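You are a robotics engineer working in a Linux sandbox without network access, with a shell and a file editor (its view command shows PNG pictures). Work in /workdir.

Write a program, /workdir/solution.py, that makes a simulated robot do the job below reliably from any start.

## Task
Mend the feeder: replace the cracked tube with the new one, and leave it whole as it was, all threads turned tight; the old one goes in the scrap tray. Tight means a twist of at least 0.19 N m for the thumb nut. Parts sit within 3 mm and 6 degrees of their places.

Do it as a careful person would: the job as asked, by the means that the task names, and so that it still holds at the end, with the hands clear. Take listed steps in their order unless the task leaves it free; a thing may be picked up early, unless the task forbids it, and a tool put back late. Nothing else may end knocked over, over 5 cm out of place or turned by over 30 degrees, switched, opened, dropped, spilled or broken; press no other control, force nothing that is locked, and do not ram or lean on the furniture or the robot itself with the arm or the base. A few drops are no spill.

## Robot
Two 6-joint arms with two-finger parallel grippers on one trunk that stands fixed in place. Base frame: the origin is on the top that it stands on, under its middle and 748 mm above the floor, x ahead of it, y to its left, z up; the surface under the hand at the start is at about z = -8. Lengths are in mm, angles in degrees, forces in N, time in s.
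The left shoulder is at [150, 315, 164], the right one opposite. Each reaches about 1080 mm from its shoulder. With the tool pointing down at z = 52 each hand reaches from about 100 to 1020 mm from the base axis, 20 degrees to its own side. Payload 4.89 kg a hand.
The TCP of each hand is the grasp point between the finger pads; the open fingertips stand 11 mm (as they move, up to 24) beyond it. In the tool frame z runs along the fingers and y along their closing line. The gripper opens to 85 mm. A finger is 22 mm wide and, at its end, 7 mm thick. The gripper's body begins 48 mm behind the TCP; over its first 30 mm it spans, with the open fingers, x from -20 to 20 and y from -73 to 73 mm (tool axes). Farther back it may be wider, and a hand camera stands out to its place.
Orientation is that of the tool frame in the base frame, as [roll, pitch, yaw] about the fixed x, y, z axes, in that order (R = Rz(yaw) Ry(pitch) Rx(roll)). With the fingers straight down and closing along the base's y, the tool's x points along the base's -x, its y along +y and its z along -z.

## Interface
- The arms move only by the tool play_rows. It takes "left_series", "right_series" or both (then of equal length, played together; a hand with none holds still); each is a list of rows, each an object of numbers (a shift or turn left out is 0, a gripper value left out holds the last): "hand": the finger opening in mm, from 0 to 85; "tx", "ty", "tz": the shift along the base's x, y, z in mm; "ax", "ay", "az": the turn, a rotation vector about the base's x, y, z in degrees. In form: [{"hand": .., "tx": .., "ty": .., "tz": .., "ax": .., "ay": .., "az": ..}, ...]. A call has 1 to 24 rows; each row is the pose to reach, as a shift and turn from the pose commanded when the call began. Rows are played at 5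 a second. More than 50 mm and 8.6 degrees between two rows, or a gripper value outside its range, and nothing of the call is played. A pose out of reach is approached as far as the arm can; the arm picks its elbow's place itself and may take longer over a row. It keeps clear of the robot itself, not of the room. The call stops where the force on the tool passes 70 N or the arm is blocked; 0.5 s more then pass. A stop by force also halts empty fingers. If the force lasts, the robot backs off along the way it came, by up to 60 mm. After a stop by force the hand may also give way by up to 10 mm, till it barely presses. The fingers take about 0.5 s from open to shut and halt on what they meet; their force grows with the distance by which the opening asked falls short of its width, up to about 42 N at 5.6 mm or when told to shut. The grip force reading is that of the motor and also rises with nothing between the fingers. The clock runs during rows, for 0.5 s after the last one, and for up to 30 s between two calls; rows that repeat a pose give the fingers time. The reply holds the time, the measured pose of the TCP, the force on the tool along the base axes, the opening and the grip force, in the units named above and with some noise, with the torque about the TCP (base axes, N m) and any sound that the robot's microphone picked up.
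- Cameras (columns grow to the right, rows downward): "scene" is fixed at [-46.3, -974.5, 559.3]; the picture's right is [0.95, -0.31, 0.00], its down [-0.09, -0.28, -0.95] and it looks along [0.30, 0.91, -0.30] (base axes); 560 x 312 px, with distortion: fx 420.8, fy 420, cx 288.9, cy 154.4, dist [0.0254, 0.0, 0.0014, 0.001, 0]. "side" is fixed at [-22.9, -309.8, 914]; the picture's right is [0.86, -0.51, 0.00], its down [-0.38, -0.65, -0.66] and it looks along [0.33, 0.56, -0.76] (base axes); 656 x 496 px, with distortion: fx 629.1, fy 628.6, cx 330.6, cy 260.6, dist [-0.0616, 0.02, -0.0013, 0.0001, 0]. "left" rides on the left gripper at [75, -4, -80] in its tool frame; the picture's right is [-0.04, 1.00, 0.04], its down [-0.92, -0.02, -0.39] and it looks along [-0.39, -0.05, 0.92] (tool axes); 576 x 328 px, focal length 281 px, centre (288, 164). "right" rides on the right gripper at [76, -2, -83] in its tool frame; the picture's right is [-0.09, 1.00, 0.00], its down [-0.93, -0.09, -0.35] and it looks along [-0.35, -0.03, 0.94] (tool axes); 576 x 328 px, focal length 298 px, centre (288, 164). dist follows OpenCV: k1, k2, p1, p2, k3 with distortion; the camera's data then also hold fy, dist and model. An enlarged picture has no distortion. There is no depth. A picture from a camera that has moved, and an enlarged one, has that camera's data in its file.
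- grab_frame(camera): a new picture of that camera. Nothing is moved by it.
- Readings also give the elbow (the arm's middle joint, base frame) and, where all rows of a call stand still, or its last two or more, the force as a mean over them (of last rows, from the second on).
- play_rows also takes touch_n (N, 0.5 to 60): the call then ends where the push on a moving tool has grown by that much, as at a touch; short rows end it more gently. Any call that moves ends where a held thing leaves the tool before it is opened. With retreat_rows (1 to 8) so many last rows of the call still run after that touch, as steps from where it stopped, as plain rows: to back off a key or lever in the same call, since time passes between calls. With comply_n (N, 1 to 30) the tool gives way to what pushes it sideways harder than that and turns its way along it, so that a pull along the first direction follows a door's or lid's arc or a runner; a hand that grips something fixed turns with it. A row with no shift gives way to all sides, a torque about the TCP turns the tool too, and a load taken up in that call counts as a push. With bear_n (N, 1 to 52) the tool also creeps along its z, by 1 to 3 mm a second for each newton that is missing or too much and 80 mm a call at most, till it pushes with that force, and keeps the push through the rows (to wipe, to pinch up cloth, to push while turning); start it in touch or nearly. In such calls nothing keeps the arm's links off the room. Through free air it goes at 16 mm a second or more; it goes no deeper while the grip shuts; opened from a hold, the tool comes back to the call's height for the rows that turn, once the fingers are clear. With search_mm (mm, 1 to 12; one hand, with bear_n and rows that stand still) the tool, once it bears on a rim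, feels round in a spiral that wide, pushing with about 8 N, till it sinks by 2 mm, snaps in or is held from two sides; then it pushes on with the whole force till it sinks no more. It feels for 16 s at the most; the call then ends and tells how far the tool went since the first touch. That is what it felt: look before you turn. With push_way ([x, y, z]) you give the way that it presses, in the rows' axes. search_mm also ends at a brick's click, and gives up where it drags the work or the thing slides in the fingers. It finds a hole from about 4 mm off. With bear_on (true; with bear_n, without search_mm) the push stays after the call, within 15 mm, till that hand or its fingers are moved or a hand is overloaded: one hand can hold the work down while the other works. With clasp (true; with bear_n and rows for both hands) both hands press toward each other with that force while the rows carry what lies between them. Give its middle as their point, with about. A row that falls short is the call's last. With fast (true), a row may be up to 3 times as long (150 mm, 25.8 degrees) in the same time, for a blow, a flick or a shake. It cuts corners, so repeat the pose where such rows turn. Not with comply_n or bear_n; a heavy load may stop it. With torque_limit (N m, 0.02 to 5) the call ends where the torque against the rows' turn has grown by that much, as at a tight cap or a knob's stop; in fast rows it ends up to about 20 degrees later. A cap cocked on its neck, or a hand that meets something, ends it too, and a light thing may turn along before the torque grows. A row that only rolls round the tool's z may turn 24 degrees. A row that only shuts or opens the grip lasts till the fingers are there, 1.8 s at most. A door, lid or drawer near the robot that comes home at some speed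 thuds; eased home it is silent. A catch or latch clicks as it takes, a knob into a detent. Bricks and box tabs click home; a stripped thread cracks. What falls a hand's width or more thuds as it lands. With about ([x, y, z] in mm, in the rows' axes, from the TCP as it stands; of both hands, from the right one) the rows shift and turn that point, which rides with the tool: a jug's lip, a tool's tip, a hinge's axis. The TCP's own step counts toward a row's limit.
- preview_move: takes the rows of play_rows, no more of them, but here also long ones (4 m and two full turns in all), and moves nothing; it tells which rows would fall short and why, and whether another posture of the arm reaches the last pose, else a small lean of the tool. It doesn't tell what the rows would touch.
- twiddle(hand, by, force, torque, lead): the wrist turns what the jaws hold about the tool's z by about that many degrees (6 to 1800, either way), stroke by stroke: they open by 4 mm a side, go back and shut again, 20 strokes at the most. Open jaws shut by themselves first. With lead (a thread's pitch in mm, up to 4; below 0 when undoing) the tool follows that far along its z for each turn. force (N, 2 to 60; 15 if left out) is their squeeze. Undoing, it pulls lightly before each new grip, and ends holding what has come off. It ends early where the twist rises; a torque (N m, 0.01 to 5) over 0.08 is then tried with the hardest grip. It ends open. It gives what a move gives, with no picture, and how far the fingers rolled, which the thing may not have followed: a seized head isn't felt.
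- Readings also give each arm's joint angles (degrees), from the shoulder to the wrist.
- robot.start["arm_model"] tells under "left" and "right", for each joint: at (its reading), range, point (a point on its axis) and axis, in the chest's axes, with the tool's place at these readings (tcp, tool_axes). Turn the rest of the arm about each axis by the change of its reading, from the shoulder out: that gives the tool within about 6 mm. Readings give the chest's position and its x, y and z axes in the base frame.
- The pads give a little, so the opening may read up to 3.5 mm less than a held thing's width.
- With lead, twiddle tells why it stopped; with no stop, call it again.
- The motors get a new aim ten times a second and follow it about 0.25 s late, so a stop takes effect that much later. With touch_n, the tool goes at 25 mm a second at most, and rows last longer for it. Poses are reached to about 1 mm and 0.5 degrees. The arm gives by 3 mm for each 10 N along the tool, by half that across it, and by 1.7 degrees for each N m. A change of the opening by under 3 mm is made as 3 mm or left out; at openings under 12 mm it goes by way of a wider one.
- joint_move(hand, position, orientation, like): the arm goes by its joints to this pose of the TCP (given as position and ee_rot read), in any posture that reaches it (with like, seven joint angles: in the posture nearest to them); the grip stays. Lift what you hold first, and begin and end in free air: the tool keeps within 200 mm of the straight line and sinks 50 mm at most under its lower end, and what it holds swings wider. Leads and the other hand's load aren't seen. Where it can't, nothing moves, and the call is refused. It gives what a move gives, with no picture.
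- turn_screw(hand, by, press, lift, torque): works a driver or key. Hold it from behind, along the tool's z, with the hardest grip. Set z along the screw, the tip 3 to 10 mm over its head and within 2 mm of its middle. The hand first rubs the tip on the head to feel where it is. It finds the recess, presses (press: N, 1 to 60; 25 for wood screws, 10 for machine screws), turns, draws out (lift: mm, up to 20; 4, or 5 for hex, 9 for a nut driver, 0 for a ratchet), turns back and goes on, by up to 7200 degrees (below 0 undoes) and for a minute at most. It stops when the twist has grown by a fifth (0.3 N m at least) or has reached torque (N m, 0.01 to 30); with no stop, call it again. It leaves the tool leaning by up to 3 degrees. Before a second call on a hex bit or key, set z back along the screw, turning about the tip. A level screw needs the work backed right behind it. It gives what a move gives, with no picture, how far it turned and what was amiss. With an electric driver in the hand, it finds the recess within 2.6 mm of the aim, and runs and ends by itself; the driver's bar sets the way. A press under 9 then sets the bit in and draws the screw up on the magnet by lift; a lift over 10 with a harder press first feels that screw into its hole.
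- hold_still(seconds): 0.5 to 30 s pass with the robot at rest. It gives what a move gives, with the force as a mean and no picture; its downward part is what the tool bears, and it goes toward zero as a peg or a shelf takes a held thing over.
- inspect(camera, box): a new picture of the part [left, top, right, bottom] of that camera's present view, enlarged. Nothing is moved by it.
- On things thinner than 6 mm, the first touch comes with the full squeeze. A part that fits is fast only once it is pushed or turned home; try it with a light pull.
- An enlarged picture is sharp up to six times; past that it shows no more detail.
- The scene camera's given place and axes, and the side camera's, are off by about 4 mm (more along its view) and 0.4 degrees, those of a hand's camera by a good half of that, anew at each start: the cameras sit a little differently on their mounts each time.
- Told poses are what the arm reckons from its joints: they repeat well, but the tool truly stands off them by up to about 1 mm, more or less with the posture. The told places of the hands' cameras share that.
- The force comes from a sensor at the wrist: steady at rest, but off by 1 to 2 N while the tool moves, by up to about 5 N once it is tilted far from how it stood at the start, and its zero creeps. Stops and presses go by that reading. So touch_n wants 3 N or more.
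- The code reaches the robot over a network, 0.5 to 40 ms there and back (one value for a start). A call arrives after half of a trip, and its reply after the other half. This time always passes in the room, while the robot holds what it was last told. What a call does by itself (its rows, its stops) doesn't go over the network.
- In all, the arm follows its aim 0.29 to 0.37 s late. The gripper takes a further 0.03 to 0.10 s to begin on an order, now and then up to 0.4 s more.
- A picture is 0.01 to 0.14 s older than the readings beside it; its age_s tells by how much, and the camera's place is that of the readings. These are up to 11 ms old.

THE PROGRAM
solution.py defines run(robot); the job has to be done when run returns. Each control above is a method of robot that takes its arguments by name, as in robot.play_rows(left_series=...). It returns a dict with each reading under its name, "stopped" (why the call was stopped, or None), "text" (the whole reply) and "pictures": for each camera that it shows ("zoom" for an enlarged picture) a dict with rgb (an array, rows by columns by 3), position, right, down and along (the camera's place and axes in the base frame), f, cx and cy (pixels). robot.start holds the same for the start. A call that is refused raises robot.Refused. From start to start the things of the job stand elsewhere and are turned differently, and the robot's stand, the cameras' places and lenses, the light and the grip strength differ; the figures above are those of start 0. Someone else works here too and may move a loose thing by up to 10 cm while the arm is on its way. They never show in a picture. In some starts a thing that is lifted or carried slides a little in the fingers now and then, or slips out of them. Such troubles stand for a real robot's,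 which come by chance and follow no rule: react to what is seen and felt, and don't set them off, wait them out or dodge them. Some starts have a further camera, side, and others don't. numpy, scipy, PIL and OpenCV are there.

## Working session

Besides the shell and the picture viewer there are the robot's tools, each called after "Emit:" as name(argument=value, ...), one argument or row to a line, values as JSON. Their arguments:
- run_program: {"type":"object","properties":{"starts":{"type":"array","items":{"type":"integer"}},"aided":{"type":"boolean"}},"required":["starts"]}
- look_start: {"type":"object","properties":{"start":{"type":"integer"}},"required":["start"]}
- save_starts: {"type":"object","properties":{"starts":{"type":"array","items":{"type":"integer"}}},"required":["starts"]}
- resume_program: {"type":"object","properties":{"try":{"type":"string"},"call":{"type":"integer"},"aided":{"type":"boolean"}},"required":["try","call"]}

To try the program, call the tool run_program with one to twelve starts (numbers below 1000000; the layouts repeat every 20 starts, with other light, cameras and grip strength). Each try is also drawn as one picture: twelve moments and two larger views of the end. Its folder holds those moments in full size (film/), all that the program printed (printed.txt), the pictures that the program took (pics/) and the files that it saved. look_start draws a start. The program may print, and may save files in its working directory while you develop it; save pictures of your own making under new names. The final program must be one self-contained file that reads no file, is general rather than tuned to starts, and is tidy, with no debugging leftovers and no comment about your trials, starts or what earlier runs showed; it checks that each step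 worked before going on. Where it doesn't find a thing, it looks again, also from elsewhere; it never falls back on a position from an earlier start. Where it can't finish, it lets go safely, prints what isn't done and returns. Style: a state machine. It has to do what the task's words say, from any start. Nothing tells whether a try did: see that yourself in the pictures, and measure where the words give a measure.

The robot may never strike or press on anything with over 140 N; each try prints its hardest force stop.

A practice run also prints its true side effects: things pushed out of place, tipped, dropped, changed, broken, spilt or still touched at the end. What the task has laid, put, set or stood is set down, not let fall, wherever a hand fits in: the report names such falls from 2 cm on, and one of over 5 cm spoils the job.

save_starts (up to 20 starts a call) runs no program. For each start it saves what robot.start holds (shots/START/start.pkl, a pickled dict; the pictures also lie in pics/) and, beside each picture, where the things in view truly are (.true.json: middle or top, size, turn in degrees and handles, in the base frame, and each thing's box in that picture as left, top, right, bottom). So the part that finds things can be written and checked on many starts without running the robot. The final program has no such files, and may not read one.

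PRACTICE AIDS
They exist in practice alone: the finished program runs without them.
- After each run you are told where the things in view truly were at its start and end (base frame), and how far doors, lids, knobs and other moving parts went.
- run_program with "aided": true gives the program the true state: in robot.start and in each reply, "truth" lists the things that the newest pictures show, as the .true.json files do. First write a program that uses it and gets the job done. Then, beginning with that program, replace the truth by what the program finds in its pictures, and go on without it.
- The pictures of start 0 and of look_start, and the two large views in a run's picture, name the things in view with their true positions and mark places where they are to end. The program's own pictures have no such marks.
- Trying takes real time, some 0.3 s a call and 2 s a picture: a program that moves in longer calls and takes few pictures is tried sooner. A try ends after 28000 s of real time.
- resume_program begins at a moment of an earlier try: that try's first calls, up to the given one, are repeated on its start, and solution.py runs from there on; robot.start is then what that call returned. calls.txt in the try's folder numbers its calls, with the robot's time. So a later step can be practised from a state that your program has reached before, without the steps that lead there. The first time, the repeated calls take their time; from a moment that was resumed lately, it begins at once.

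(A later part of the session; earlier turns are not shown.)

```bash
cd /workdir/dev && wc -l src/*.py && cat src/a_head.py src/b_shapes.py
```

```text
   84 src/a_head.py
  235 src/b_shapes.py
  280 src/c_vision.py
  216 src/e_arm.py
  193 src/f_plan.py
  159 src/g_scout.py
  527 src/h_job.py
 1694 total
"""Mend the bird feeder: take it apart, swap the cracked tube and build it up again.

Things are found by fitting their outlines to the edges in the hand cameras' pictures.
A tool pose is (x, y, z, yaw, tilt): the fingers close along a level line, yaw is the heading
of the hand and tilt is how far the fingers lean from straight down toward that heading.
Lengths are in mm, angles in degrees, forces in N and torques in N m.
"""
from collections import Counter
from dataclasses import dataclass, replace
from functools import cached_property, lru_cache
from itertools import product

import cv2
import numpy as np
from scipy.sparse.csgraph import dijkstra
from scipy.spatial.transform import Rotation

AXES = np.eye(3)
LEVEL, UP = AXES[:2], AXES[2]


class Trouble(Exception):
    """A step did not work out."""


# ------------------------------------------------------------------ geometry

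def unit(v):
    return v / np.maximum(np.linalg.norm(v, axis=-1, keepdims=True), 1e-9)


def wrap(angle, period=360.0):
    return (angle + period / 2) % period - period / 2


def heading(yaw):
    a = np.radians(yaw)
    return np.stack([np.cos(a), np.sin(a), np.zeros_like(a)], -1)


def bearing(v):
    return np.degrees(np.arctan2(v[..., 1], v[..., 0]))


def turn(vector):
    """The matrix of a rotation vector."""
    return cv2.Rodrigues(np.radians(np.asarray(vector, float)))[0]


def level_distance(a, b):
    return np.linalg.norm(np.asarray(a)[..., :2] - np.asarray(b)[..., :2], axis=-1)


def grid(*ranges):
    return np.stack(np.meshgrid(*ranges, indexing="ij"), -1).reshape(-1, len(ranges)).astype(float)


def span(half, step):
    n = int(half // step)
    return np.arange(-n, n + 1) * step


def tool_axes(pose):
    """The tool's x, y and z axes as columns, for one pose or an array of them."""
    ahead = heading(pose[..., 3])
    tilt = np.radians(pose[..., 4])[..., None]
    x = -ahead * np.cos(tilt) - UP * np.sin(tilt)
    z = ahead * np.sin(tilt) - UP * np.cos(tilt)
    return np.stack([x, heading(pose[..., 3] + 90), z], -1)


def raised(pose, height):
    return pose + [0, 0, height, 0, 0]


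def at_height(pose, z):
    return raised(pose, z - pose[2])


def fingertip(gap):
    """How far the fingertips stand beyond the TCP at this opening."""
    return np.sqrt(57.15 ** 2 - (gap / 2 - 5.5) ** 2) - 32.9


# -------------------------------------------------------------------- shapes

@dataclass(frozen=True)
class Shape:
    """A thing at scale 1, measured along its axis from its foot."""
    radius: float       # the room that it takes
    height: float
    walls: tuple = ()   # cone frusta (lower radius, lower z, upper radius, upper z)
    panes: tuple = ()   # the same, but clear
    rims: tuple = ()    # circular edges (radius, z)
    bars: tuple = ()    # level rods along its x (from, to, radius, z)
    lines: tuple = ()   # straight edges (from, to)
    hoops: tuple = ()   # further bulk to keep off (inner radius, outer radius, lower z, upper z)
    tint: str = ""
    period: int = 0     # the turn after which it looks the same; 0 if it is round
    leans: tuple = (0,)  # the leans of its axis at which it can come to rest
    reversible: bool = False  # whether it is the same upside down
    eye: float = 0.0    # height of the middle of an eye on its top
    seat: float = 0.0   # height of its foot over the table in the whole feeder
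    width: float = 0.0  # diameter where it is gripped
    grip: float = 0.0   # height of the fingers' lowest point in that grip
    tilt: float = 0.0   # lean of the tool that keeps the palm off the rod


def tube_shape(height, seat, grip, clear):
    side = ((23, 0, 23, height),)
    return Shape(23.6, height, walls=() if clear else side, panes=side if clear else (),
                 rims=((23, 0), (23, height)), leans=(0, 90), reversible=True,
                 seat=seat, width=46.6, grip=grip, tilt=45)


def loop(*corners):
    return tuple(zip(corners, corners[1:] + corners[:1]))


def square(half, z):
    return loop((half, half, z), (-half, half, z), (-half, -half, z), (half, -half, z))


def knob(x, radius, z):
    return loop(*((x, radius * y, z + radius * up) for y, up, _ in heading(np.arange(0, 360, 36.0))))


SHAPES = {
    "dish": Shape(72.5, 170.5, walls=((71, 0, 71, 5), (25.5, 5, 25.5, 16), (2.9, 21, 2.9, 169.3)),
                  rims=((72, 20.7), (68.1, 20.7), (25.5, 16)), hoops=((68, 72.5, 0, 21),), tint="green"),
    "cracked tube": tube_shape(55.8, seat=16.3, grip=25, clear=False),
    "new tube": tube_shape(55.8, seat=16.3, grip=25, clear=True),
    "collar": Shape(60, 20.4, walls=((19.9, 0, 19.9, 5.5), (25.8, 5.5, 25.8, 14.9), (19.9, 14.9, 19.9, 20.4)),
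                    rims=((19.7, 0.3), (25.8, 5.5), (25.8, 14.9), (16.4, 20.4)),
                    bars=((27, 58, 2.7, 10.1), (-58, -27, 2.7, 10.1)),
                    lines=knob(59.3, 4, 10.1) + knob(-59.3, 4, 10.1),
                    tint="green", period=180, leans=(0, 90), reversible=True,
                    seat=66.6, width=51.6, grip=3, tilt=45),
    "short tube": tube_shape(39.2, seat=81.5, grip=12, clear=True),
    "ring": Shape(26, 13, walls=((19.9, 0, 19.9, 5.6), (25.9, 5.6, 25.9, 13)),
                  rims=((25.9, 5.6), (25.9, 13), (16.4, 13), (7, 13), (19.7, 0), (16.4, 0), (7, 0)),
                  leans=(0, 90, 180), seat=115.2, width=51.6, grip=3.5),
    "roof": Shape(52, 38.9, walls=((52, 0, 52, 2.1), (52, 2.1, 11.9, 21.5), (11.9, 21.5, 11.9, 38.4)),
                  rims=((52, 0.2), (52, 2.1), (11.9, 21.5), (11.8, 38.3), (3.3, 38.8)),
                  tint="green", leans=(0, 137), seat=120.8, width=23.8, grip=24),
    "nut": Shape(12, 28, walls=((12, 0, 12, 14),), rims=((11.95, 0), (11.95, 14)),
                 hoops=((0, 8, 14, 28),), leans=(0, 90), eye=21, seat=159.7, width=24, grip=3.5),
    "tray": Shape(80, 27, lines=square(61, 27) + square(57, 27),
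                  hoops=((0, 66, 0, 4), (50, 66, 0, 32)), tint="dark", period=90),
    "leaflet": Shape(210, 262, tint="pale",
                     lines=loop((0, 207, 2), (0, -207, 2), (147, -207, 262), (147, 207, 262))),
}
FOUND_ORDER = ("dish", "cracked tube", "collar", "short tube", "ring", "roof", "nut")
MENDED_ORDER = ("dish", "new tube", "collar", "short tube", "ring", "roof", "nut")


@lru_cache(maxsize=None)
def piled(names):
    """The shape of these parts of the feeder, each at its seat."""
    parts = [SHAPES[name] for name in names]
    heights = {"walls": (0, 1, 0, 1), "panes": (0, 1, 0, 1), "rims": (0, 1),
               "bars": (0, 0, 0, 1), "hoops": (0, 0, 1, 1)}
    fields = {field: tuple(tuple(np.add(item, np.multiply(where, part.seat)))
                           for part in parts for item in getattr(part, field))
              for field, where in heights.items()}
    return Shape(SHAPES["dish"].radius, max((part.seat + part.height for part in parts), default=0),
                 tint="green", **fields)


@dataclass(frozen=True, eq=False)
class Body:
    """A thing with its foot's place, its axes (as columns) and its scale."""
    name: str
    at: np.ndarray
    axes: np.ndarray
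    scale: float
    parts: tuple = ()   # what the feeder consists of at present

    @property
    def shape(self):
        return piled(self.parts) if self.name == "feeder" else SHAPES[self.name]

    @property
    def yaw(self):
        return bearing(self.axes[:, 0])

    @property
    def middle(self):
        return self.point(self.shape.height / 2)

    @property
    def lean(self):
        return np.degrees(np.arccos(np.clip(self.axes[2, 2], -1, 1)))

    @property
    def bottom(self):
        """The height of its lowest point."""
        return min(self.point(z)[2] - r * self.scale * np.sin(np.radians(self.lean)) for r, z in self.shape.rims)

    def point(self, z):
        return self.at + self.axes[:, 2] * z * self.scale

    def place(self, local):
        return self.at + self.scale * local @ self.axes.T

    def local(self, points):
        return (points - self.at) @ self.axes / self.scale

    def seat_of(self, name):
        """A part as it stands at its seat in this feeder."""
        return Body(name, self.point(SHAPES[name].seat), self.axes, self.scale)

    def moved(self, shift=(0, 0, 0), rotation=(0, 0, 0)):
        """The body shifted, and turned about its middle."""
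        spin = turn(rotation)
        return replace(self, at=self.middle + spin @ (self.at - self.middle) + shift,
                       axes=spin @ self.axes)

    def squared(self):
        """The same body, counted the right way up if it is reversible, and plumb if it nearly is."""
        body = self.moved(rotation=180 * self.axes[:, 0]) if self.shape.reversible and self.lean > 90 else self
        if 7 < body.lean < 173:
            return body
        return body.moved(rotation=np.degrees(np.cross(body.axes[:, 2], UP * np.sign(body.axes[2, 2]))))

    def seen_from(self, origin, axes):
        """The body in the frame that has this origin and these axes."""
        return replace(self, at=(self.at - origin) @ axes, axes=axes.T @ self.axes)

    def riding_on(self, origin, axes):
        return replace(self, at=origin + axes @ self.at, axes=axes @ self.axes)

    def hull(self, margin=0.0):
        """Points round it, with a margin."""
        ring = (self.shape.radius + margin) * heading(np.arange(0, 360, 30.0))
        return self.place(np.r_[ring - margin / 2 * UP, ring + (self.shape.height + margin / 2) * UP])

    def balls(self):
        """Small balls (x, y, z, radius) over its outermost edges."""
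        local = [(r - 3) * heading(np.arange(0, 360, 30.0)) + np.clip(z, 3, self.shape.height - 3) * UP
                 for wall in self.shape.walls + self.shape.panes for r, z in (wall[:2], wall[2:])]
        local += [np.linspace((x0, 0, z), (x1, 0, z), 4) for x0, x1, _, z in self.shape.bars]
        points = self.place(np.concatenate(local))
        return np.c_[points, np.full(len(points), 4.0)]

    def distance(self, points):
        x, y, z = np.moveaxis(self.local(points), -1, 0)
        if self.name == "leaflet":
            beyond = np.array([0.49 * z - 0.87 * x, np.abs(y) - 210, z - self.shape.height])
            return self.scale * np.linalg.norm(np.maximum(beyond, 0), axis=0) - 8
        r = np.maximum(np.abs(x), np.abs(y)) if self.name == "tray" else np.hypot(x, y)
        hoops = [(0, max(r0, r1), z0, z1) for r0, z0, r1, z1 in self.shape.walls + self.shape.panes]
        hoops += self.shape.hoops
        gaps = [np.hypot(r - np.clip(r, r0, r1), z - np.clip(z, z0, z1)) for r0, r1, z0, z1 in hoops]
        gaps += [np.hypot(x - np.clip(x, x0, x1), np.hypot(y, z - z0)) - r0 - 1.5
                 for x0, x1, r0, z0 in self.shape.bars]
        return self.scale * np.min(gaps, 0)

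    def outline(self, eye, step):
        """Points and tangents, in its own frame, of the edges that it shows to an eye."""
        eye = self.local(eye)
        pieces = [line(np.array(a), np.array(b), step) for a, b in self.shape.lines]
        for r, z in self.shape.rims:
            angles = np.linspace(0, 360, int(np.clip(2 * np.pi * r / step, 10, 96)), endpoint=False)
            pieces.append((r * heading(angles) + z * UP, heading(angles + 90)))
        for r0, z0, r1, z1 in self.shape.walls + self.shape.panes:
            cosine = (r0 + (r1 - r0) * (eye[2] - z0) / (z1 - z0)) / max(np.hypot(*eye[:2]), 1e-6)
            if abs(cosine) < 1 and z1 - z0 > 6:
                for side in (-1, 1):
                    out = heading(bearing(eye) + side * np.degrees(np.arccos(cosine)))
                    pieces.append(line(r0 * out + z0 * UP, r1 * out + z1 * UP, step))
        for x0, x1, r, z in self.shape.bars:
            out = r * unit(np.cross([1, 0, 0], eye - z * UP))
            pieces += [line(side * out + [x0, 0, z], side * out + [x1, 0, z], step) for side in (-1, 1)]
        return [np.concatenate(column) for column in zip(*pieces)]

    def hides(self, points, eye):
        hidden = np.zeros(len(points), bool)
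        start = self.local(points)
        ray = self.local(eye) - start
        for r0, z0, r1, z1 in self.shape.walls:
            hidden |= crosses_frustum(start, ray, r0 - 0.4, z0 + 0.2, r1 - 0.4, z1 - 0.2)
        for x0, x1, r, z in self.shape.bars:
            hidden |= crosses_frustum((start - z * UP)[:, ::-1], ray[:, ::-1], r - 0.4, x0, r - 0.4, x1)
        return hidden


def standing(name, place, yaw, scale, parts=()):
    return Body(name, np.array(place, float), turn([0, 0, yaw]), scale, parts)


def resting(name, table, scale, leans):
    """The ways in which a part can rest on the table, with its middle over the origin."""
    shape, ways = SHAPES[name], []
    for lean in leans:
        for yaw in np.arange(0, 360, 20) if lean % 180 else span(shape.period / 2, 10):
            part = standing(name, (0, 0, 0), 0, scale).moved(rotation=(lean, 0, 0)).moved(rotation=yaw * UP)
            ways.append(part.moved((table - part.bottom) * UP))
    return ways


def line(a, b, step):
    n = int(np.clip(np.linalg.norm(b - a) / step, 2, 40))
    return a + np.outer((np.arange(n) + 0.5) / n, b - a), np.tile(unit(b - a), (n, 1))


def crosses_frustum(start, ray, r0, z0, r1, z1):
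    """Which of the segments start .. start + ray pass through a frustum on the z axis."""
    rise = np.where(np.abs(ray[:, 2]) < 1e-6, 1e-6, ray[:, 2])
    first, last = np.clip(np.sort([(z0 - start[:, 2]) / rise, (z1 - start[:, 2]) / rise], 0), 0, 1)
    slope = (r1 - r0) / (z1 - z0)
    radius, growth = r0 + slope * (start[:, 2] - z0), slope * rise
    a = (ray[:, :2] ** 2).sum(1) - growth ** 2
    b = (ray[:, :2] * start[:, :2]).sum(1) - radius * growth
    c = (start[:, :2] ** 2).sum(1) - radius ** 2
    t = np.array([first, last, np.clip(-b / np.maximum(a, 1e-9), first, last)])
    return (last > first) & ((a * t * t + 2 * b * t + c).min(0) < 0)
```

```bash
cd /workdir/dev && cat src/c_vision.py
```

```text
# -------------------------------------------------------------------- vision

BALL = unit(grid(*[(-2, -1, 1, 2)] * 3))


class View:
    """A picture of a hand camera, with how the hand and the robot's links stood for it."""

    def __init__(self, picture, tcp, axes, gap, mount, links=()):
        self.picture, self.tcp, self.tool, self.gap, self.links = picture, tcp, axes, gap, links
        self.rgb = np.asarray(picture["rgb"], np.float32) / 255
        self.focal = picture["f"]
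        self.centre = np.array([picture["cx"], picture["cy"]]) - 0.5
        self.blurs = {}
        self.remount(mount)

    def remount(self, mount):
        """Correct the camera's told place by a shift and a turn in the tool frame."""
        told = np.array([self.picture[key] for key in ("right", "down", "along")], float)
        self.eye = np.asarray(self.picture["position"], float) + self.tool @ mount[:3]
        self.axes = turn(self.tool @ mount[3:]) @ told.T

    def project(self, points):
        p = (points - self.eye) @ self.axes
        return self.centre + self.focal * p[..., :2] / np.maximum(p[..., 2:], 1.0)

    def pixel_size(self, point):
        return max((point - self.eye) @ self.axes[:, 2], 50.0) / self.focal

    @cached_property
    def free(self):
        """1 where the picture shows the room, 0 where it shows the robot itself."""
        mask = np.ones(self.rgb.shape[:2], np.float32)
        tip, half = fingertip(self.gap), self.gap / 2
        boxes = (((-11.5, 11.5), (half, half + 10), (tip - 40, tip + 0.5)),
                 ((-14, 14), (half, half + 22), (tip - 60, tip - 24)),
                 ((-21, 21), (half, half + 42), (-75, tip - 44)),
                 ((-21, 21), (0, half), (-75, -44)))
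        solids = [self.tcp + grid(*box) * [1, side, 1] @ self.tool.T for box, side in product(boxes, (-1, 1))]
        solids += [ball[:3] + ball[3] * BALL for ball in self.links
                   if (ball[:3] - self.eye) @ self.axes[:, 2] > ball[3] + 30]
        for solid in solids:
            cv2.fillConvexPoly(mask, cv2.convexHull(np.round(self.project(solid)).astype(np.int32)), 0)
        return cv2.erode(mask, np.ones((5, 5), np.uint8), borderValue=0)

    @cached_property
    def tensor(self):
        """The colour gradient's structure tensor, in units of the picture's grain."""
        image = cv2.GaussianBlur(np.sqrt(self.rgb + 0.02), (0, 0), 0.8)
        gx, gy = cv2.Sobel(image, -1, 1, 0) / 8, cv2.Sobel(image, -1, 0, 1) / 8
        xx, yy, xy = (gx * gx).sum(2), (gy * gy).sum(2), (gx * gy).sum(2)
        grain = max(4 * np.median(xx + yy), 0.004 ** 2)
        return np.dstack([xx - yy, 2 * xy, xx + yy]) / np.float32(grain)

    @cached_property
    def edge_ways(self):
        """Each pixel's doubled edge direction, of length near 1 on a distinct edge."""
        return self.tensor[..., :2] / (self.tensor[..., 2:] + 1) * self.free[..., None]

    @cached_property
    def tints(self):
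        """How much each pixel looks like green plastic, the dark tray or pale paper."""
        smooth = cv2.GaussianBlur(self.rgb, (0, 0), 1.2) + 0.02
        red, green, blue = np.moveaxis(smooth, 2, 0)
        grey = np.clip((smooth.min(2) / smooth.max(2) - 0.5) / 0.15, 0, 1)
        light = smooth.max(2) / np.median(smooth.max(2))
        return {"green": np.clip((green / np.maximum(red, blue) - 1.05) / 0.12, 0, 1) * self.free,
                "dark": grey * np.clip((0.8 - light) / 0.2, 0, 1) * self.free,
                "pale": grey * np.clip((light - 0.7) / 0.2, 0, 1) * self.free}

    def blurred_ways(self, pixels):
        blur = round(float(np.clip(pixels, 1, 4)) * 2) / 2
        if blur not in self.blurs:
            self.blurs[blur] = cv2.GaussianBlur(self.edge_ways, (0, 0), blur)
        return self.blurs[blur]

    def facing(self, thing, others=()):
        """The part of a thing's outline that nothing hides: points in its frame, pixels, normals."""
        local, tangents = thing.outline(self.eye, 3 * self.pixel_size(thing.middle))
        points = thing.place(local)
        pixels = self.project(points)
        along = self.project(thing.place(local + 0.1 * tangents)) - pixels
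        shown = ~np.any([body.hides(points, self.eye) for body in (thing, *others)], 0)
        return local[shown], pixels[shown], unit(along[shown, ::-1] * [1, -1])

    def edges_of(self, thing, others=()):
        local, pixels, normals = self.facing(thing, others)
        shown = sample(self.free, pixels) > 0.9
        return local[shown], pixels[shown], normals[shown]

    def agreement(self, thing, others=()):
        """For each visible point of a thing's outline, how clearly an edge runs there."""
        _, pixels, normals = self.edges_of(thing, others)
        near = pixels[:, None] + normals[:, None] * span(1, 1)[:, None]
        return (sample(self.edge_ways, near) * doubled(normals)[:, None]).sum(2).max(1)

    def clutter(self, point, radius):
        """How full of edges the picture is round a point."""
        return np.linalg.norm(sample(self.edge_ways, self.project(point + radius * BALL)), axis=1).mean()

    def nearest_edges(self, pixels, normals, reach):
        """For outline pixels, the likeliest edge along each normal and its weight."""
        steps = span(reach + 0.5, 0.5)
        tensor = sample(self.tensor, pixels[:, None] + normals[:, None] * steps[:, None])
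        across = (tensor[..., :2] * doubled(normals)[:, None]).sum(2)
        strength = np.sqrt(np.maximum(2.5 * across - 1.5 * tensor[..., 2], 0))
        before, here, after = strength[:, :-2], strength[:, 1:-1], strength[:, 2:]
        merit = ((here >= before) & (here > after)) * here / (here + 2)
        best = (merit * np.exp(-0.7 * (steps[1:-1] / reach) ** 2)).argmax(1)
        pick = np.arange(len(pixels)), best
        bend = np.minimum(before[pick] + after[pick] - 2 * here[pick], -1e-6)
        offset = steps[1:-1][best] + np.clip(0.25 * (before[pick] - after[pick]) / bend, -0.25, 0.25)
        return pixels + normals * offset[:, None], merit[pick]


def doubled(normals):
    x, y = normals[..., 0], normals[..., 1]
    return np.stack([x * x - y * y, 2 * x * y], -1)


def sample(image, pixels):
    """The image's values at an array of pixels, and 0 outside of it."""
    flat = pixels.reshape(-1, 2).astype(np.float32)
    padded = np.zeros((len(flat) // 1024 + 1, 1024, 2), np.float32)
    padded.reshape(-1, 2)[:len(flat)] = flat
    values = cv2.remap(image, padded, None, cv2.INTER_LINEAR).reshape(-1, *image.shape[2:])
    return values[:len(flat)].reshape(pixels.shape[:-1] + image.shape[2:])


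def support(views, thing, others=()):
    """How well the views bear out a thing's outline, from 0 to 1."""
    agreement = np.concatenate([view.agreement(thing, others) for view in views])
    return float(agreement.sum() / max(len(agreement), 30))


def sweep(views, thing, shifts, slack):
    """How well a thing matches the views at each of many shifts, give or take slack mm."""
    total, shown = np.zeros((2, len(shifts)))
    for view in views:
        local, _, normals = view.facing(thing)
        stride = len(local) // 80 + 1
        pixels = view.project(thing.place(local[::stride]) + shifts[:, None])
        found = sample(view.blurred_ways(slack / view.pixel_size(thing.middle)), pixels)
        total += np.einsum("mnk,nk->m", found, doubled(normals[::stride])) / pixels.shape[1]
        shown += sample(view.free, pixels).mean(1)
        if thing.shape.tint:
            middle = pixels.mean(1, keepdims=True)
            within, around = (sample(view.tints[thing.shape.tint], middle + size * (pixels - middle)).mean(1)
                              for size in (0.85, 1.25))
            total += 0.5 * (within - around)
    return total / np.sqrt(shown + 0.1)


def fit(views, model, start, spread, others=(), reaches=(4, 2.5, 1.5), prior=None):
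    """Fit model(x), a list of things, to the views' edges; x is expected near the prior."""
    x, spread = np.array(start, float), np.array(spread, float)
    prior = x.copy() if prior is None else np.array(prior, float)
    for reach in reaches:
        things, matches = model(x), []
        for view, (index, thing) in product(views, enumerate(things)):
            local, pixels, normals = view.edges_of(thing, [*others, *things[:index], *things[index + 1:]])
            matches.append((view, index, local, normals, *view.nearest_edges(pixels, normals, reach)))
        merit = np.concatenate([match[-1] for match in matches])

        def misses(values):
            placed = model(values)
            return np.concatenate([((view.project(placed[index].place(local)) - found) * normals).sum(1)
                                   for view, index, local, normals, found, _ in matches])

        miss = misses(x)
        slopes = np.stack([(misses(x + nudge) - miss) * 100 for nudge in np.diag(spread / 100)], 1)
        step = np.zeros(len(x))
        for _ in range(5):
            weight = merit / (1 + ((miss + slopes @ step) / (0.35 * reach)) ** 2) ** 2
            step = -np.linalg.solve(slopes.T * weight @ slopes + np.eye(len(x)),
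                                    slopes.T @ (weight * miss) + (x - prior) / spread)
        x = x + step * spread
    return x


def refine(views, thing, shifts, turns=(), growth=0.0, others=(), reaches=(4, 2.5, 1.5)):
    """A thing fitted to the views, free by about these shifts, turns and growth."""
    freedoms = [np.r_[shift, 0, 0, 0, 0] for shift in shifts] + [np.r_[0, 0, 0, spin, 0] for spin in turns]
    freedoms = np.array(freedoms + [[0, 0, 0, 0, 0, 0, growth]])

    def model(amounts):
        x = amounts @ freedoms
        return [replace(thing.moved(x[:3], x[3:6]), scale=thing.scale + x[6])]

    return model(fit(views, model, np.zeros(len(freedoms)), np.ones(len(freedoms)), others, reaches))[0]


def level_shifts(half, step):
    return grid(span(half, step), span(half, step), [0])


def best_match(views, guesses, shifts, slack):
    """The score and the placing of the guess that, shifted, matches the views best."""
    scores = np.array([sweep(views, guess, shifts, slack) for guess in guesses])
    which, where = np.unravel_index(scores.argmax(), scores.shape)
    return scores.max(), guesses[which].moved(shifts[where])


def sight(view, thing, others=(), reach=12.0):
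    """Where a view shows a thing, near where it is thought to be, with the support for that."""
    step = max(1.5, 2 * view.pixel_size(thing.middle))
    guesses = [thing.moved(rotation=spin * thing.axes[:, 2]) for spin in span(thing.shape.period / 2, 3)]
    _, thing = best_match([view], guesses, level_shifts(reach, step), step / 2)
    if 1 < thing.lean < 179:
        thing = refine([view], thing, np.diag([3, 3, 0.2]), np.diag([2, 2, 8]), 0, others, (12, 8, 6, 4, 2.5, 1.5))
    else:
        thing = refine([view], thing, 3 * LEVEL, [3 * UP] * bool(thing.shape.period), 0, others)
    return support([view], thing, others), thing


def likeliest(views, guesses, shifts, others):
    """Of the ways in which a fallen part may lie, the one that explains the most edges, with its support."""
    matches = sorted((best_match(views, [guess], shifts, 1.5) for guess in guesses), key=lambda match: -match[0])
    results, tried = [], Counter()
    for _, part in matches:
        tried[round(part.lean)] += 1
        if tried[round(part.lean)] <= 4:
            part = refine(views, part, 3 * AXES, 8 * AXES, 0, others, (10, 7, 5, 4, 2.5)).squared()
            agreement = np.concatenate([view.agreement(refine([view], part, LEVEL, others=others), others)
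                                        for view in views])
            evidence = (agreement - 0.5).sum()
            if part.shape.eye:
                evidence += sum(40 * view.clutter(part.point(part.shape.eye), 6) for view in views)
            results.append((evidence, agreement.sum() / max(len(agreement), 60), part))
    return max(results, key=lambda result: result[0])[1:]


def sight_on_rod(view, feeder, name):
    """The same for a part that is at its seat on the feeder, or caught a little above it."""
    part = feeder.seat_of(name)
    guesses = [part.moved(rotation=spin * UP) for spin in span(part.shape.period / 2, 3)]
    _, part = best_match([view], guesses, grid(span(2, 1), span(2, 1), range(10)), 1)
    part = refine([view], part, 2 * AXES, 2 * (AXES if part.shape.period else LEVEL), others=[feeder])
    return support([view], part, [feeder]), part


def search(views, guesses, area, step, allowed):
    """The likeliest placings in an area (x0, x1, y0, y1) of guesses that are over the origin."""
    tile, matches, found = 14.0 * step, [], []
    for centre in grid(*(np.arange(low, high, tile) + tile / 2 for low, high in (area[:2], area[2:])), [0]):
        shifts = level_shifts(tile / 2, step)
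        shifts = shifts[allowed(centre + shifts)]
        if len(shifts):
            matches.append(best_match(views, [guess.moved(centre) for guess in guesses], shifts, step / 2))
    for _, thing in sorted(matches, key=lambda match: -match[0]):
        if all(level_distance(thing.middle, other.middle) > 25 for other in found):
            found.append(thing)
    return found


def register(views, cameras, feeder, reaches):
    """Fit the feeder along with the cameras' mounts; cameras tells whose each view is."""
    count = max(cameras) + 1

    def model(x):
        for view, camera in zip(views, cameras):
            view.remount(x[4:].reshape(count, 6)[camera])
        return [replace(feeder, at=x[:3], scale=x[3])]

    x = fit(views, model, [*feeder.at, feeder.scale] + [0] * 6 * count,
            [10, 10, 6, 0.1] + [2, 2, 3, 0.3, 0.3, 0.3] * count, reaches=reaches)
    return model(x)[0], x[4:].reshape(count, 6)


def in_fingers(view, part):
    """How a held part sits: as it was, unless it has clearly slid or swung between the pads."""
    across = view.tool[:, 1]
    kept = refine([view], part, [across, unit(np.cross(across, part.middle - view.eye))], reaches=(6, 4, 2.5, 1.5))
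    _, slid = best_match([view], [kept.moved(rotation=angle * across) for angle in span(21, 3)],
                         grid(span(3, 1), span(15, 1)) @ [np.cross(across, UP), UP], 1)
    slid = refine([view], slid, 2 * AXES, [3 * across], reaches=(6, 4, 2.5, 1.5))
    moved = np.linalg.norm(slid.hull() - kept.hull(), axis=1).max() > 2
    return slid if moved and support([view], slid) > support([view], kept) + 0.15 else kept
```

```bash
cd /workdir/dev && cat src/e_arm.py src/f_plan.py
```

```text
# ---------------------------------------------------------------------- arms

UPPER_ARM, FOREARM, WRIST, HAND = 425.0, 392.0, 100.0, 242.0
SHOULDER_OFFSET, FOREARM_OFFSET, WRIST_OFFSET = 138.0, 7.0, 134.0
ROLL_LIMIT, ELBOW_LIMITS = 168.0, (20.0, 160.0)
STIFFNESS = np.array([5.5, 5.5, 2.7])  # of the upright tool, in N for each mm
MAST = np.array([(0, 0, 25, 68), (0, 0, 90, 62), (-70, 0, 105, 42), (40, 0, 100, 38)]
                + [(-0.3 * rise, 0, 120 + rise, 36) for rise in range(0, 900, 45)], float)


def chain(a, b, radius, count):
    """Balls (x, y, z, radius) along the links from a to b."""
    centres = a[:, None] + (b - a)[:, None] * np.linspace(0, 1, count)[:, None]
    return np.concatenate([centres, np.full(centres.shape[:2] + (1,), float(radius))], -1)


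def carried(balls, poses):
    """Balls given in the tool frame, at each of the poses."""
    centres = poses[:, None, :3] + np.einsum("nij,kj->nki", tool_axes(poses), balls[:, :3])
    return np.concatenate([centres, np.broadcast_to(balls[:, 3:], centres.shape[:2] + (1,))], -1)


def ball_gap(a, b):
    """The least gap between two sets of balls, for each pose."""
    between = np.linalg.norm(a[:, :, None, :3] - b[:, None, :, :3], axis=-1)
    return (between - a[:, :, None, 3] - b[:, None, :, 3]).min((1, 2))


def gripper_balls(gap):
    tip, half = fingertip(gap), gap / 2
    finger = [(x, half + 4, tip - back, 6.5) for x in (-6, 6) for back in (5, 16)]
    finger += [(0, half + 9, tip - 32, 14), (0, half + 16, tip - 52, 20), (0, half / 2 + 34, -62, 22)]
    body = [(0, 0, -72, 26), (0, 0, -105, 42), (-45, 0, -105, 28), (52, 0, -112, 16), (82, 0, -96, 26)]
    return np.array(finger + [(x, -y, z, r) for x, y, z, r in finger] + body, float)


class Arm:
    """One arm: where its links are at a tool pose, its readings, and its plain moves."""

    def __init__(self, robot, side):
        self.robot, self.side = robot, side
        self.base = np.add(robot.start["arm_model"][side]["point"][0], robot.start["chest position"])
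        self.inward = -np.sign(self.base[1])
        self.mount = np.zeros(6)
        self.calibrated = False
        self.least_gap = None
        self.tare = np.zeros(4)
        self.read(robot.start)
        self.aim, self.aim_axes = self.tcp, self.axes
        picture = robot.start["pictures"][side]
        self.camera = {key: np.asarray(picture[key]) @ self.axes for key in ("right", "down", "along")}
        self.camera_place = (picture["position"] - self.tcp) @ self.axes
        self.lens = picture
        self.pitch = np.degrees(np.arctan2(-self.camera["along"][0], self.camera["along"][2]))
        self.lookout = np.array([310, -230 * self.inward, 670, 0, 10 - self.pitch])
        self.park = np.array([60, -200 * self.inward, 680, 40 * self.inward, 0])

    def stands_at(self, pose):
        return np.abs(self.pose - pose).max() < 4

    @property
    def load(self):
        """The force on the tool since it was zeroed."""
        return (self.wrench - self.tare)[:3]

    @property
    def twist(self):
        """The same for the torque about the upright."""
        return (self.wrench - self.tare)[3]

    def posture(self, poses):
        """The links as balls (near the base, middle, wrist), the roll, and the joints' slack."""
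        axes = tool_axes(poses)
        tool_x, tool_z = axes[..., 0], axes[..., 2]
        wrist = poses[:, :3] - HAND * tool_z
        reach = level_distance(wrist, self.base)
        pan = bearing(wrist - self.base) - self.inward * np.degrees(
            np.arcsin(np.minimum(WRIST_OFFSET / reach, 1)))
        ahead, aside = heading(pan), heading(pan + 90 * self.inward)
        hinge = unit(np.cross(tool_z, aside)) * self.inward
        knuckle = wrist - WRIST * hinge
        end = knuckle - WRIST_OFFSET * aside
        length = np.linalg.norm(end - self.base, axis=1)
        bend = np.arccos(np.clip((length ** 2 - UPPER_ARM ** 2 - FOREARM ** 2) / (2 * UPPER_ARM * FOREARM), -1, 1))
        lean = (np.arctan2(((end - self.base) * ahead).sum(1), end[:, 2] - self.base[2])
                - np.arctan2(FOREARM * np.sin(bend), UPPER_ARM + FOREARM * np.cos(bend)))[:, None]
        base = np.tile(self.base, (len(poses), 1))
        elbow = base + UPPER_ARM * (ahead * np.sin(lean) + UP * np.cos(lean))
        roll = np.degrees(np.arctan2((np.cross(tool_x, hinge) * tool_z).sum(1), -(tool_x * hinge).sum(1)))
        slack = np.min([ROLL_LIMIT - np.abs(roll), np.degrees(bend) - ELBOW_LIMITS[0],
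                        ELBOW_LIMITS[1] - np.degrees(bend), reach - 1.3 * WRIST_OFFSET], 0)
        near = [chain(base - 130 * UP, base, 70, 3), chain(base, base + 160 * aside, 62, 4),
                chain(base + SHOULDER_OFFSET * aside, elbow + SHOULDER_OFFSET * aside, 54, 10)]
        middle = [chain(elbow + 150 * aside, elbow + FOREARM_OFFSET * aside, 60, 3),
                  chain(elbow + FOREARM_OFFSET * aside, end + FOREARM_OFFSET * aside, 44, 9)]
        far = [chain(end - 15 * aside, knuckle, 46, 4), chain(knuckle - 22 * hinge, wrist, 46, 4),
               chain(wrist - 22 * tool_z, wrist + 110 * tool_z, 44, 4)]
        return [np.concatenate(links, 1) for links in (near, middle, far)], pan, roll, slack

    def balls(self, pose):
        links = self.posture(pose[None])[0] + [carried(gripper_balls(85), pose[None])]
        return np.concatenate(links, 1)[0]

    def unwound(self, poses):
        """The same poses, with the yaws that the wrist reaches without passing its stop."""
        _, pan, roll, _ = self.posture(poses)
        poses = poses.copy()
        poses[:, 3] = pan - roll + wrap(poses[:, 3] - pan + roll)
        return poses

    def roll_left(self, pose, way):
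        """How far the upright tool can still turn from a pose, to the left (+1) or right (-1)."""
        return ROLL_LIMIT - 4 + way * self.posture(pose[None])[2][0]

    def read(self, reply):
        own = {key[len(self.side) + 1:]: value for key, value in reply.items() if key.startswith(self.side)}
        self.tcp = np.array(own["position"], float)
        self.axes = Rotation.from_euler("xyz", own["ee_rot"], degrees=True).as_matrix()
        self.gap = own["finger_gap"]
        self.wrench = np.r_[own["contact_force"], own["moment"][2]]
        yaw = bearing(self.axes[:, 1]) - 90
        tilt = np.degrees(np.arctan2(self.axes[:, 2] @ heading(yaw), -self.axes[2, 2]))
        self.pose = self.unwound(np.array([[*self.tcp, yaw, tilt]]))[0]

    def play(self, poses, gap=None, **options):
        """Play poses as rows, or with None stand still. Returns why the call stopped, if it did."""
        rows = []
        for pose in poses:
            values = np.zeros(6)
            if pose is not None:
                spin = Rotation.from_matrix(tool_axes(pose) @ self.aim_axes.T).as_rotvec(degrees=True)
                values = np.r_[pose[:3] - self.aim, spin]
            rows.append(values)
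        return self.play_shifts(rows, gap, **options)

    def play_shifts(self, shifts, gap=None, **options):
        shifts = np.array(shifts, float)
        rows = [dict(zip(("tx", "ty", "tz", "ax", "ay", "az"), map(float, shift))) for shift in shifts]
        if gap is not None:
            rows[0]["hand"] = float(np.clip(gap, 0, 85))
        reply = self.robot.play_rows(**{self.side + "_series": rows}, **options)
        self.read(reply)
        self.aim, self.aim_axes = self.aim + shifts[-1][:3], turn(shifts[-1][3:]) @ self.aim_axes
        trust = 1.0 if reply["stopped"] or np.linalg.norm(self.tcp - self.aim) > 2 else 0.15
        lag = Rotation.from_matrix(self.axes @ self.aim_axes.T).as_rotvec(degrees=True)
        self.aim, self.aim_axes = self.aim + trust * (self.tcp - self.aim), turn(trust * lag) @ self.aim_axes
        if self.least_gap is not None and self.gap < self.least_gap:
            self.least_gap = None
            raise Trouble("the part slipped out of the fingers")
        return reply["stopped"]

    def move(self, goal, step=40.0, gap=None, **options):
        """Go straight to a pose. Returns whether a touch that was asked for ended the move."""
        poses = between(self.pose, goal, step, 7.5)[1:]
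        for first in range(0, len(poses), 20):
            stopped = self.play(poses[first:first + 20], gap, **options)
            if stopped and "touch_n" not in options:
                raise Trouble(f"the {self.side} arm was held up: {stopped}")
            if stopped:
                return True
        if np.linalg.norm(self.tcp - goal[:3]) > 10:
            raise Trouble(f"the {self.side} arm fell short of its goal")
        return False

    def feel(self, goal, step=5.0, force=6.0):
        return self.move(goal, step, touch_n=force)

    def set_gap(self, gap):
        self.least_gap = None
        self.play([None, None], gap)

    def zero(self):
        self.tare = self.wrench

    def grip(self, width):
        self.zero()
        self.set_gap(width - 8)
        self.least_gap = width - 6

    def nudge(self, shift):
        self.play_shifts([[*shift, 0, 0, 0]] * 2)

    def bear(self, force=None):
        """Give way to what pushes the tool sideways and, if a force is given, press down with it."""
        for _ in range(4):
            excess = self.load - (self.load[2] if force is None else force) * UP
            if np.abs(excess).max() > 2.2:
                self.nudge(excess / STIFFNESS)

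    def roll(self, angle, step, pivot, lead=0.0, **options):
        """Turn about the upright through a pivot, rising by lead for each turn."""
        radius = (self.tcp - pivot) * [1, 1, 0]
        angles = np.linspace(0, angle, int(abs(angle) / step) + 2)[1:]
        return self.play_shifts([np.r_[turn(a * UP) @ radius - radius + lead * a / 360 * UP, a * UP]
                                 for a in angles], **options)

    def picture(self, points=None):
        """A new picture, enlarged round the points if any are given."""
        if points is not None:
            told = {key: self.axes @ axis for key, axis in self.camera.items()}
            told["position"] = self.tcp + self.axes @ self.camera_place
            whole = View({**self.lens, **told}, self.tcp, self.axes, self.gap, self.mount)
            size = np.array(whole.rgb.shape[1::-1])
            pixels = np.clip(whole.project(points), 0, size)
            half = size / 2 * max(*np.ptp(pixels, axis=0) / size, 1 / 6)
            middle = np.clip((pixels.min(0) + pixels.max(0)) / 2, half, size - half)
            box = [int(round(value)) for value in (*(middle - half), *(middle + half))]
            return self.robot.inspect(camera=self.side, box=box)["pictures"]["zoom"]
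        return self.robot.grab_frame(camera=self.side)["pictures"][self.side]


def between(a, b, step, turn_step):
    count = max(np.linalg.norm((b - a)[:3]) / step, np.linalg.norm((b - a)[3:]) / turn_step, 1)
    return np.linspace(a, b, int(np.ceil(count)) + 1)


# ------------------------------------------------------------------ planning

MARGINS = (12.0, 4.0, 0.0)  # the room that a plan should leave, and what will do failing that
STAND_OFF = 70.0
YAWS = np.arange(0, 360, 10.0)
TILT_LIMITS = (-60.0, 48.0)  # beyond these the hand or its camera would meet the table


def backed_off(poses, rise=STAND_OFF):
    """Poses drawn back along the fingers until they have risen by so much."""
    along = tool_axes(poses)[..., 2]
    poses = poses.copy()
    poses[..., :3] -= along * rise / np.maximum(-along[..., 2:], 0.7)
    return poses


def poses_holding(points, place, yaws, tilts):
    """Tool poses that bring points of the tool frame to a place."""
    poses = np.zeros((len(yaws), 5))
    poses[:, 3], poses[:, 4] = yaws, tilts
    poses[:, :3] = place - (tool_axes(poses) @ np.asarray(points, float)[..., None])[..., 0]
    return poses


def upright_tilts(part, grips):
    """For grips on a part, the tilts at which it would be upright."""
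    axis = part.axes[:, 2] @ tool_axes(grips)
    return np.degrees(np.arctan2(-axis[:, 0], -axis[:, 2]))


def standing_poses(part, grips, place, spin=0.0):
    """For grips on a part, the poses that stand it at a place, turned by spin and as upright as can be."""
    feet = np.einsum("ni,nij->nj", part.at - grips[:, :3], tool_axes(grips))
    tilts = upright_tilts(part, grips)
    poses = poses_holding(feet, place, grips[:, 3] + spin, np.clip(tilts, *TILT_LIMITS))
    poses[:, 2] += grip_width(part) / 2 * np.abs(np.sin(np.radians(tilts - poses[:, 4])))
    return poses


def grip_width(part):
    return part.shape.width * part.scale


def opening(part):
    return min(grip_width(part) + 22, 85)


def grip_poses(part):
    """Tool poses that grip a part across its axis, with the fingertips off what it rests on."""
    tip, shape = fingertip(grip_width(part)), part.shape
    if part.lean > 1:
        sides = YAWS[::3] if part.lean > 179 else bearing(part.axes[:, 2]) + np.array([0, 180])
        yaws, tilts = grid(sides, span(45, 15)).T
        poses = poses_holding((0, 0, tip - 11), part.point(max(shape.grip, 15)), yaws, tilts)
    else:
        yaws = part.yaw + grid((0, 180), span(50, 10)).sum(1) if shape.bars else YAWS
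        poses = poses_holding((11 * np.sign(shape.tilt), 0, tip), part.point(shape.grip), yaws, shape.tilt)
    tilts = np.radians(poses[:, 4])
    poses[:, 2] = np.maximum(poses[:, 2], part.bottom + 2 + tip * np.cos(tilts) + 11 * np.abs(np.sin(tilts)))
    return poses


@dataclass
class Transfer:
    """How a part is to be moved: by which grip, where to and at what yaw of the tool."""
    grip: np.ndarray
    place: np.ndarray
    yaw: float


class Room:
    """What is known to stand on the table, and the room that it leaves to the arms."""

    def __init__(self, arms):
        self.arms = arms
        self.things = {}
        self.table = 0.0
        self.depth = 400.0  # beyond this x, other things may stand beside the leaflet
        self.failed_grips, self.failed_spots = [], []

    def others(self, *names):
        return [thing for name, thing in self.things.items() if name not in names]

    def gaps(self, balls, skip=()):
        """The gap between each ball and the nearest thing, the table or the wall."""
        centres, radii = balls[..., :3], balls[..., 3]
        behind, beside, _ = np.moveaxis(self.things["leaflet"].local(centres), -1, 0)
        gaps = [thing.distance(centres) for thing in self.others(*skip)]
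        gaps.append(np.where(radii > 15, centres[..., 2] - self.table + 4, np.inf))
        gaps.append(np.max([self.depth - centres[..., 0], 240 - np.abs(beside), centres[..., 2] - 200], 0))
        return np.min(gaps + [180 - behind], 0) - radii

    def clearance(self, arm, poses, gap, held=None, skip=()):
        """The free room round an arm at each pose; at a thing in skip, the fingers need less."""
        (near, middle, far), _, _, slack = arm.posture(poses)
        balls = np.concatenate([gripper_balls(gap)] + ([held.balls()] if held else []))
        closeness = np.where(np.linalg.norm(balls[:, ::2], axis=1) < 80, 2.5, 1.0) if skip else 1.0
        hand, links = carried(balls, poses), np.concatenate([near[:, 3:], middle, far], 1)
        other = next(other for other in self.arms if other is not arm)
        fixed = np.concatenate([MAST, other.balls(other.park)])[None]
        return np.min([(self.gaps(hand, skip) * closeness).min(1), self.gaps(links, skip).min(1) - 8,
                       3 * slack + 8, ball_gap(np.concatenate([links, hand], 1), fixed) - 12,
                       ball_gap(np.concatenate([far[:, 4:], hand], 1), near) - 12], 0)

    def room_to_handle(self, arm, part, poses, margin):
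        """The least room on the ways to and from grips on a part, which is lifted over the rod."""
        top = self.things["feeder"].point(SHAPES["dish"].height)[2] + 60
        lift = np.maximum(top - poses[:, 2:3], STAND_OFF) * [0, 0, 1, 0, 0]
        room = np.full(len(poses), 25.0)
        for stage in (poses, backed_off(poses), poses + lift, backed_off(poses, STAND_OFF / 2), poses + lift / 2):
            left = room >= margin
            if left.any():
                room[left] = np.minimum(room[left], self.clearance(arm, stage[left], opening(part), skip=[part.name]))
        return np.where(room >= margin, room, -np.inf)

    def transfer(self, arm, part, grips, goals, margin):
        """The best way to bring a part to one of the goals (cost, place, spin), or None."""
        grips = arm.unwound(grips)
        grip_costs = 0.05 * np.abs(grips[:, 3] - arm.pose[3]) - self.room_to_handle(arm, part, grips, margin)
        tilts = upright_tilts(part, grips)
        grip_costs += np.abs(tilts - np.clip(tilts, *TILT_LIMITS))
        for failed in self.failed_grips:
            grip_costs += 60 * (np.abs(grips - failed).max(1) < 25)
        grips, grip_costs = grips[np.isfinite(grip_costs)], grip_costs[np.isfinite(grip_costs)]
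        options = []
        for cost, place, spin in goals if len(grips) else ():
            ends = arm.unwound(standing_poses(part, grips, place, spin))
            costs = cost + grip_costs + 0.2 * np.abs(ends - grips)[:, 3] - self.room_to_handle(arm, part, ends, margin)
            best = costs.argmin()
            if np.isfinite(costs[best]):
                options.append((costs[best], Transfer(grips[best], place, ends[best, 3])))
            if len(options) == 16:
                break
        return min(options, key=lambda option: option[0], default=(0, None))[1]

    def route(self, arm, goal, gap, held=None):
        """The corners of the quickest free way to a goal, through a net of poses to pass by."""
        ends = np.array([arm.pose, goal])
        top = ends[:, 2].max()
        over = [at_height(end, z) for end, z in product(ends, (top, top + 40, top + 100, 340, 460))]
        scattered = np.random.default_rng(0).uniform((150, -350, 130, -180, 0), (450, 350, 560, 180, 45), (60, 5))
        at_ends = self.clearance(arm, ends, gap, held) - 1
        for needed, growth in ((15, 0.15), (min(4, *at_ends), 0)):

            def free(poses):
                away = np.linalg.norm(poses[:, None] - ends, axis=2)
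                return self.clearance(arm, poses, gap, held) >= np.minimum((at_ends + growth * away).min(1), needed)

            net = np.r_[over, arm.unwound(scattered)]
            net = np.r_[ends, net[free(net)]]
            steps = net[:, None] - net
            times = 0.5 + np.linalg.norm(steps[..., :3], axis=2) / 200 + np.linalg.norm(steps[..., 3:], axis=2) / 60
            checked = set()
            while len(checked) < 250:
                way, before = [1], dijkstra(times, indices=0, return_predecessors=True)[1]
                while way[0] > 0:
                    way.insert(0, before[way[0]])
                if way[0] < 0:
                    break
                leg = next((leg for leg in zip(way, way[1:]) if leg not in checked), None)
                if not leg:
                    return net[way[1:]]
                checked.add(leg)
                if not free(between(*net[list(leg)], 15, 5)).all():
                    times[leg] = np.inf
        raise Trouble(f"no free way was found for the {arm.side} arm")

    def ground(self, spot):
        """The height of what a thing at a spot lies on: the dish, the tray or the table."""
        below = spot * [1, 1, 0] + (self.table + 2) * UP
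        return self.table + 4.5 * any(self.things[name].distance(below) <= 0 for name in ("feeder", "tray"))

    def bareness(self, spots, skip, height=4.0):
        """How far each spot is from the nearest thing or the robot's feet, at a height over the table."""
        spots = spots * [1, 1, 0] + (self.table + height) * UP
        return np.min([thing.distance(spots) for thing in self.others(*skip)]
                      + [np.abs(spots - arm.base)[:, :2].max(1) - 105 for arm in self.arms]
                      + [level_distance(spots, MAST[0]) - MAST[0, 3]], 0)

    def free_spots(self, part):
        """Places on the bare table where a part can be put by, with their costs, the best first."""
        feet = [self.things["leaflet"].place(np.array([0, y, 0])) for y in (-200, 200)]
        feet += [arm.base for arm in self.arms] + [thing.at for thing in self.others(part.name)]
        table = cv2.convexHull(np.float32(feet)[:, :2].copy())
        spots = grid(np.arange(110, self.depth, 25), span(400, 25), [self.table])
        spots = spots[[cv2.pointPolygonTest(table, tuple(spot[:2]), True) > 30 for spot in spots]]
        room = self.bareness(spots, [part.name]) - part.shape.radius * part.scale
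        costs = 0.2 * level_distance(spots, self.things["feeder"].at) - np.minimum(room, 30)
        for failed in self.failed_spots:
            costs += 100 * (level_distance(spots, failed) < 70)
        return [(costs[index], spots[index]) for index in np.argsort(costs) if room[index] > 12]
```

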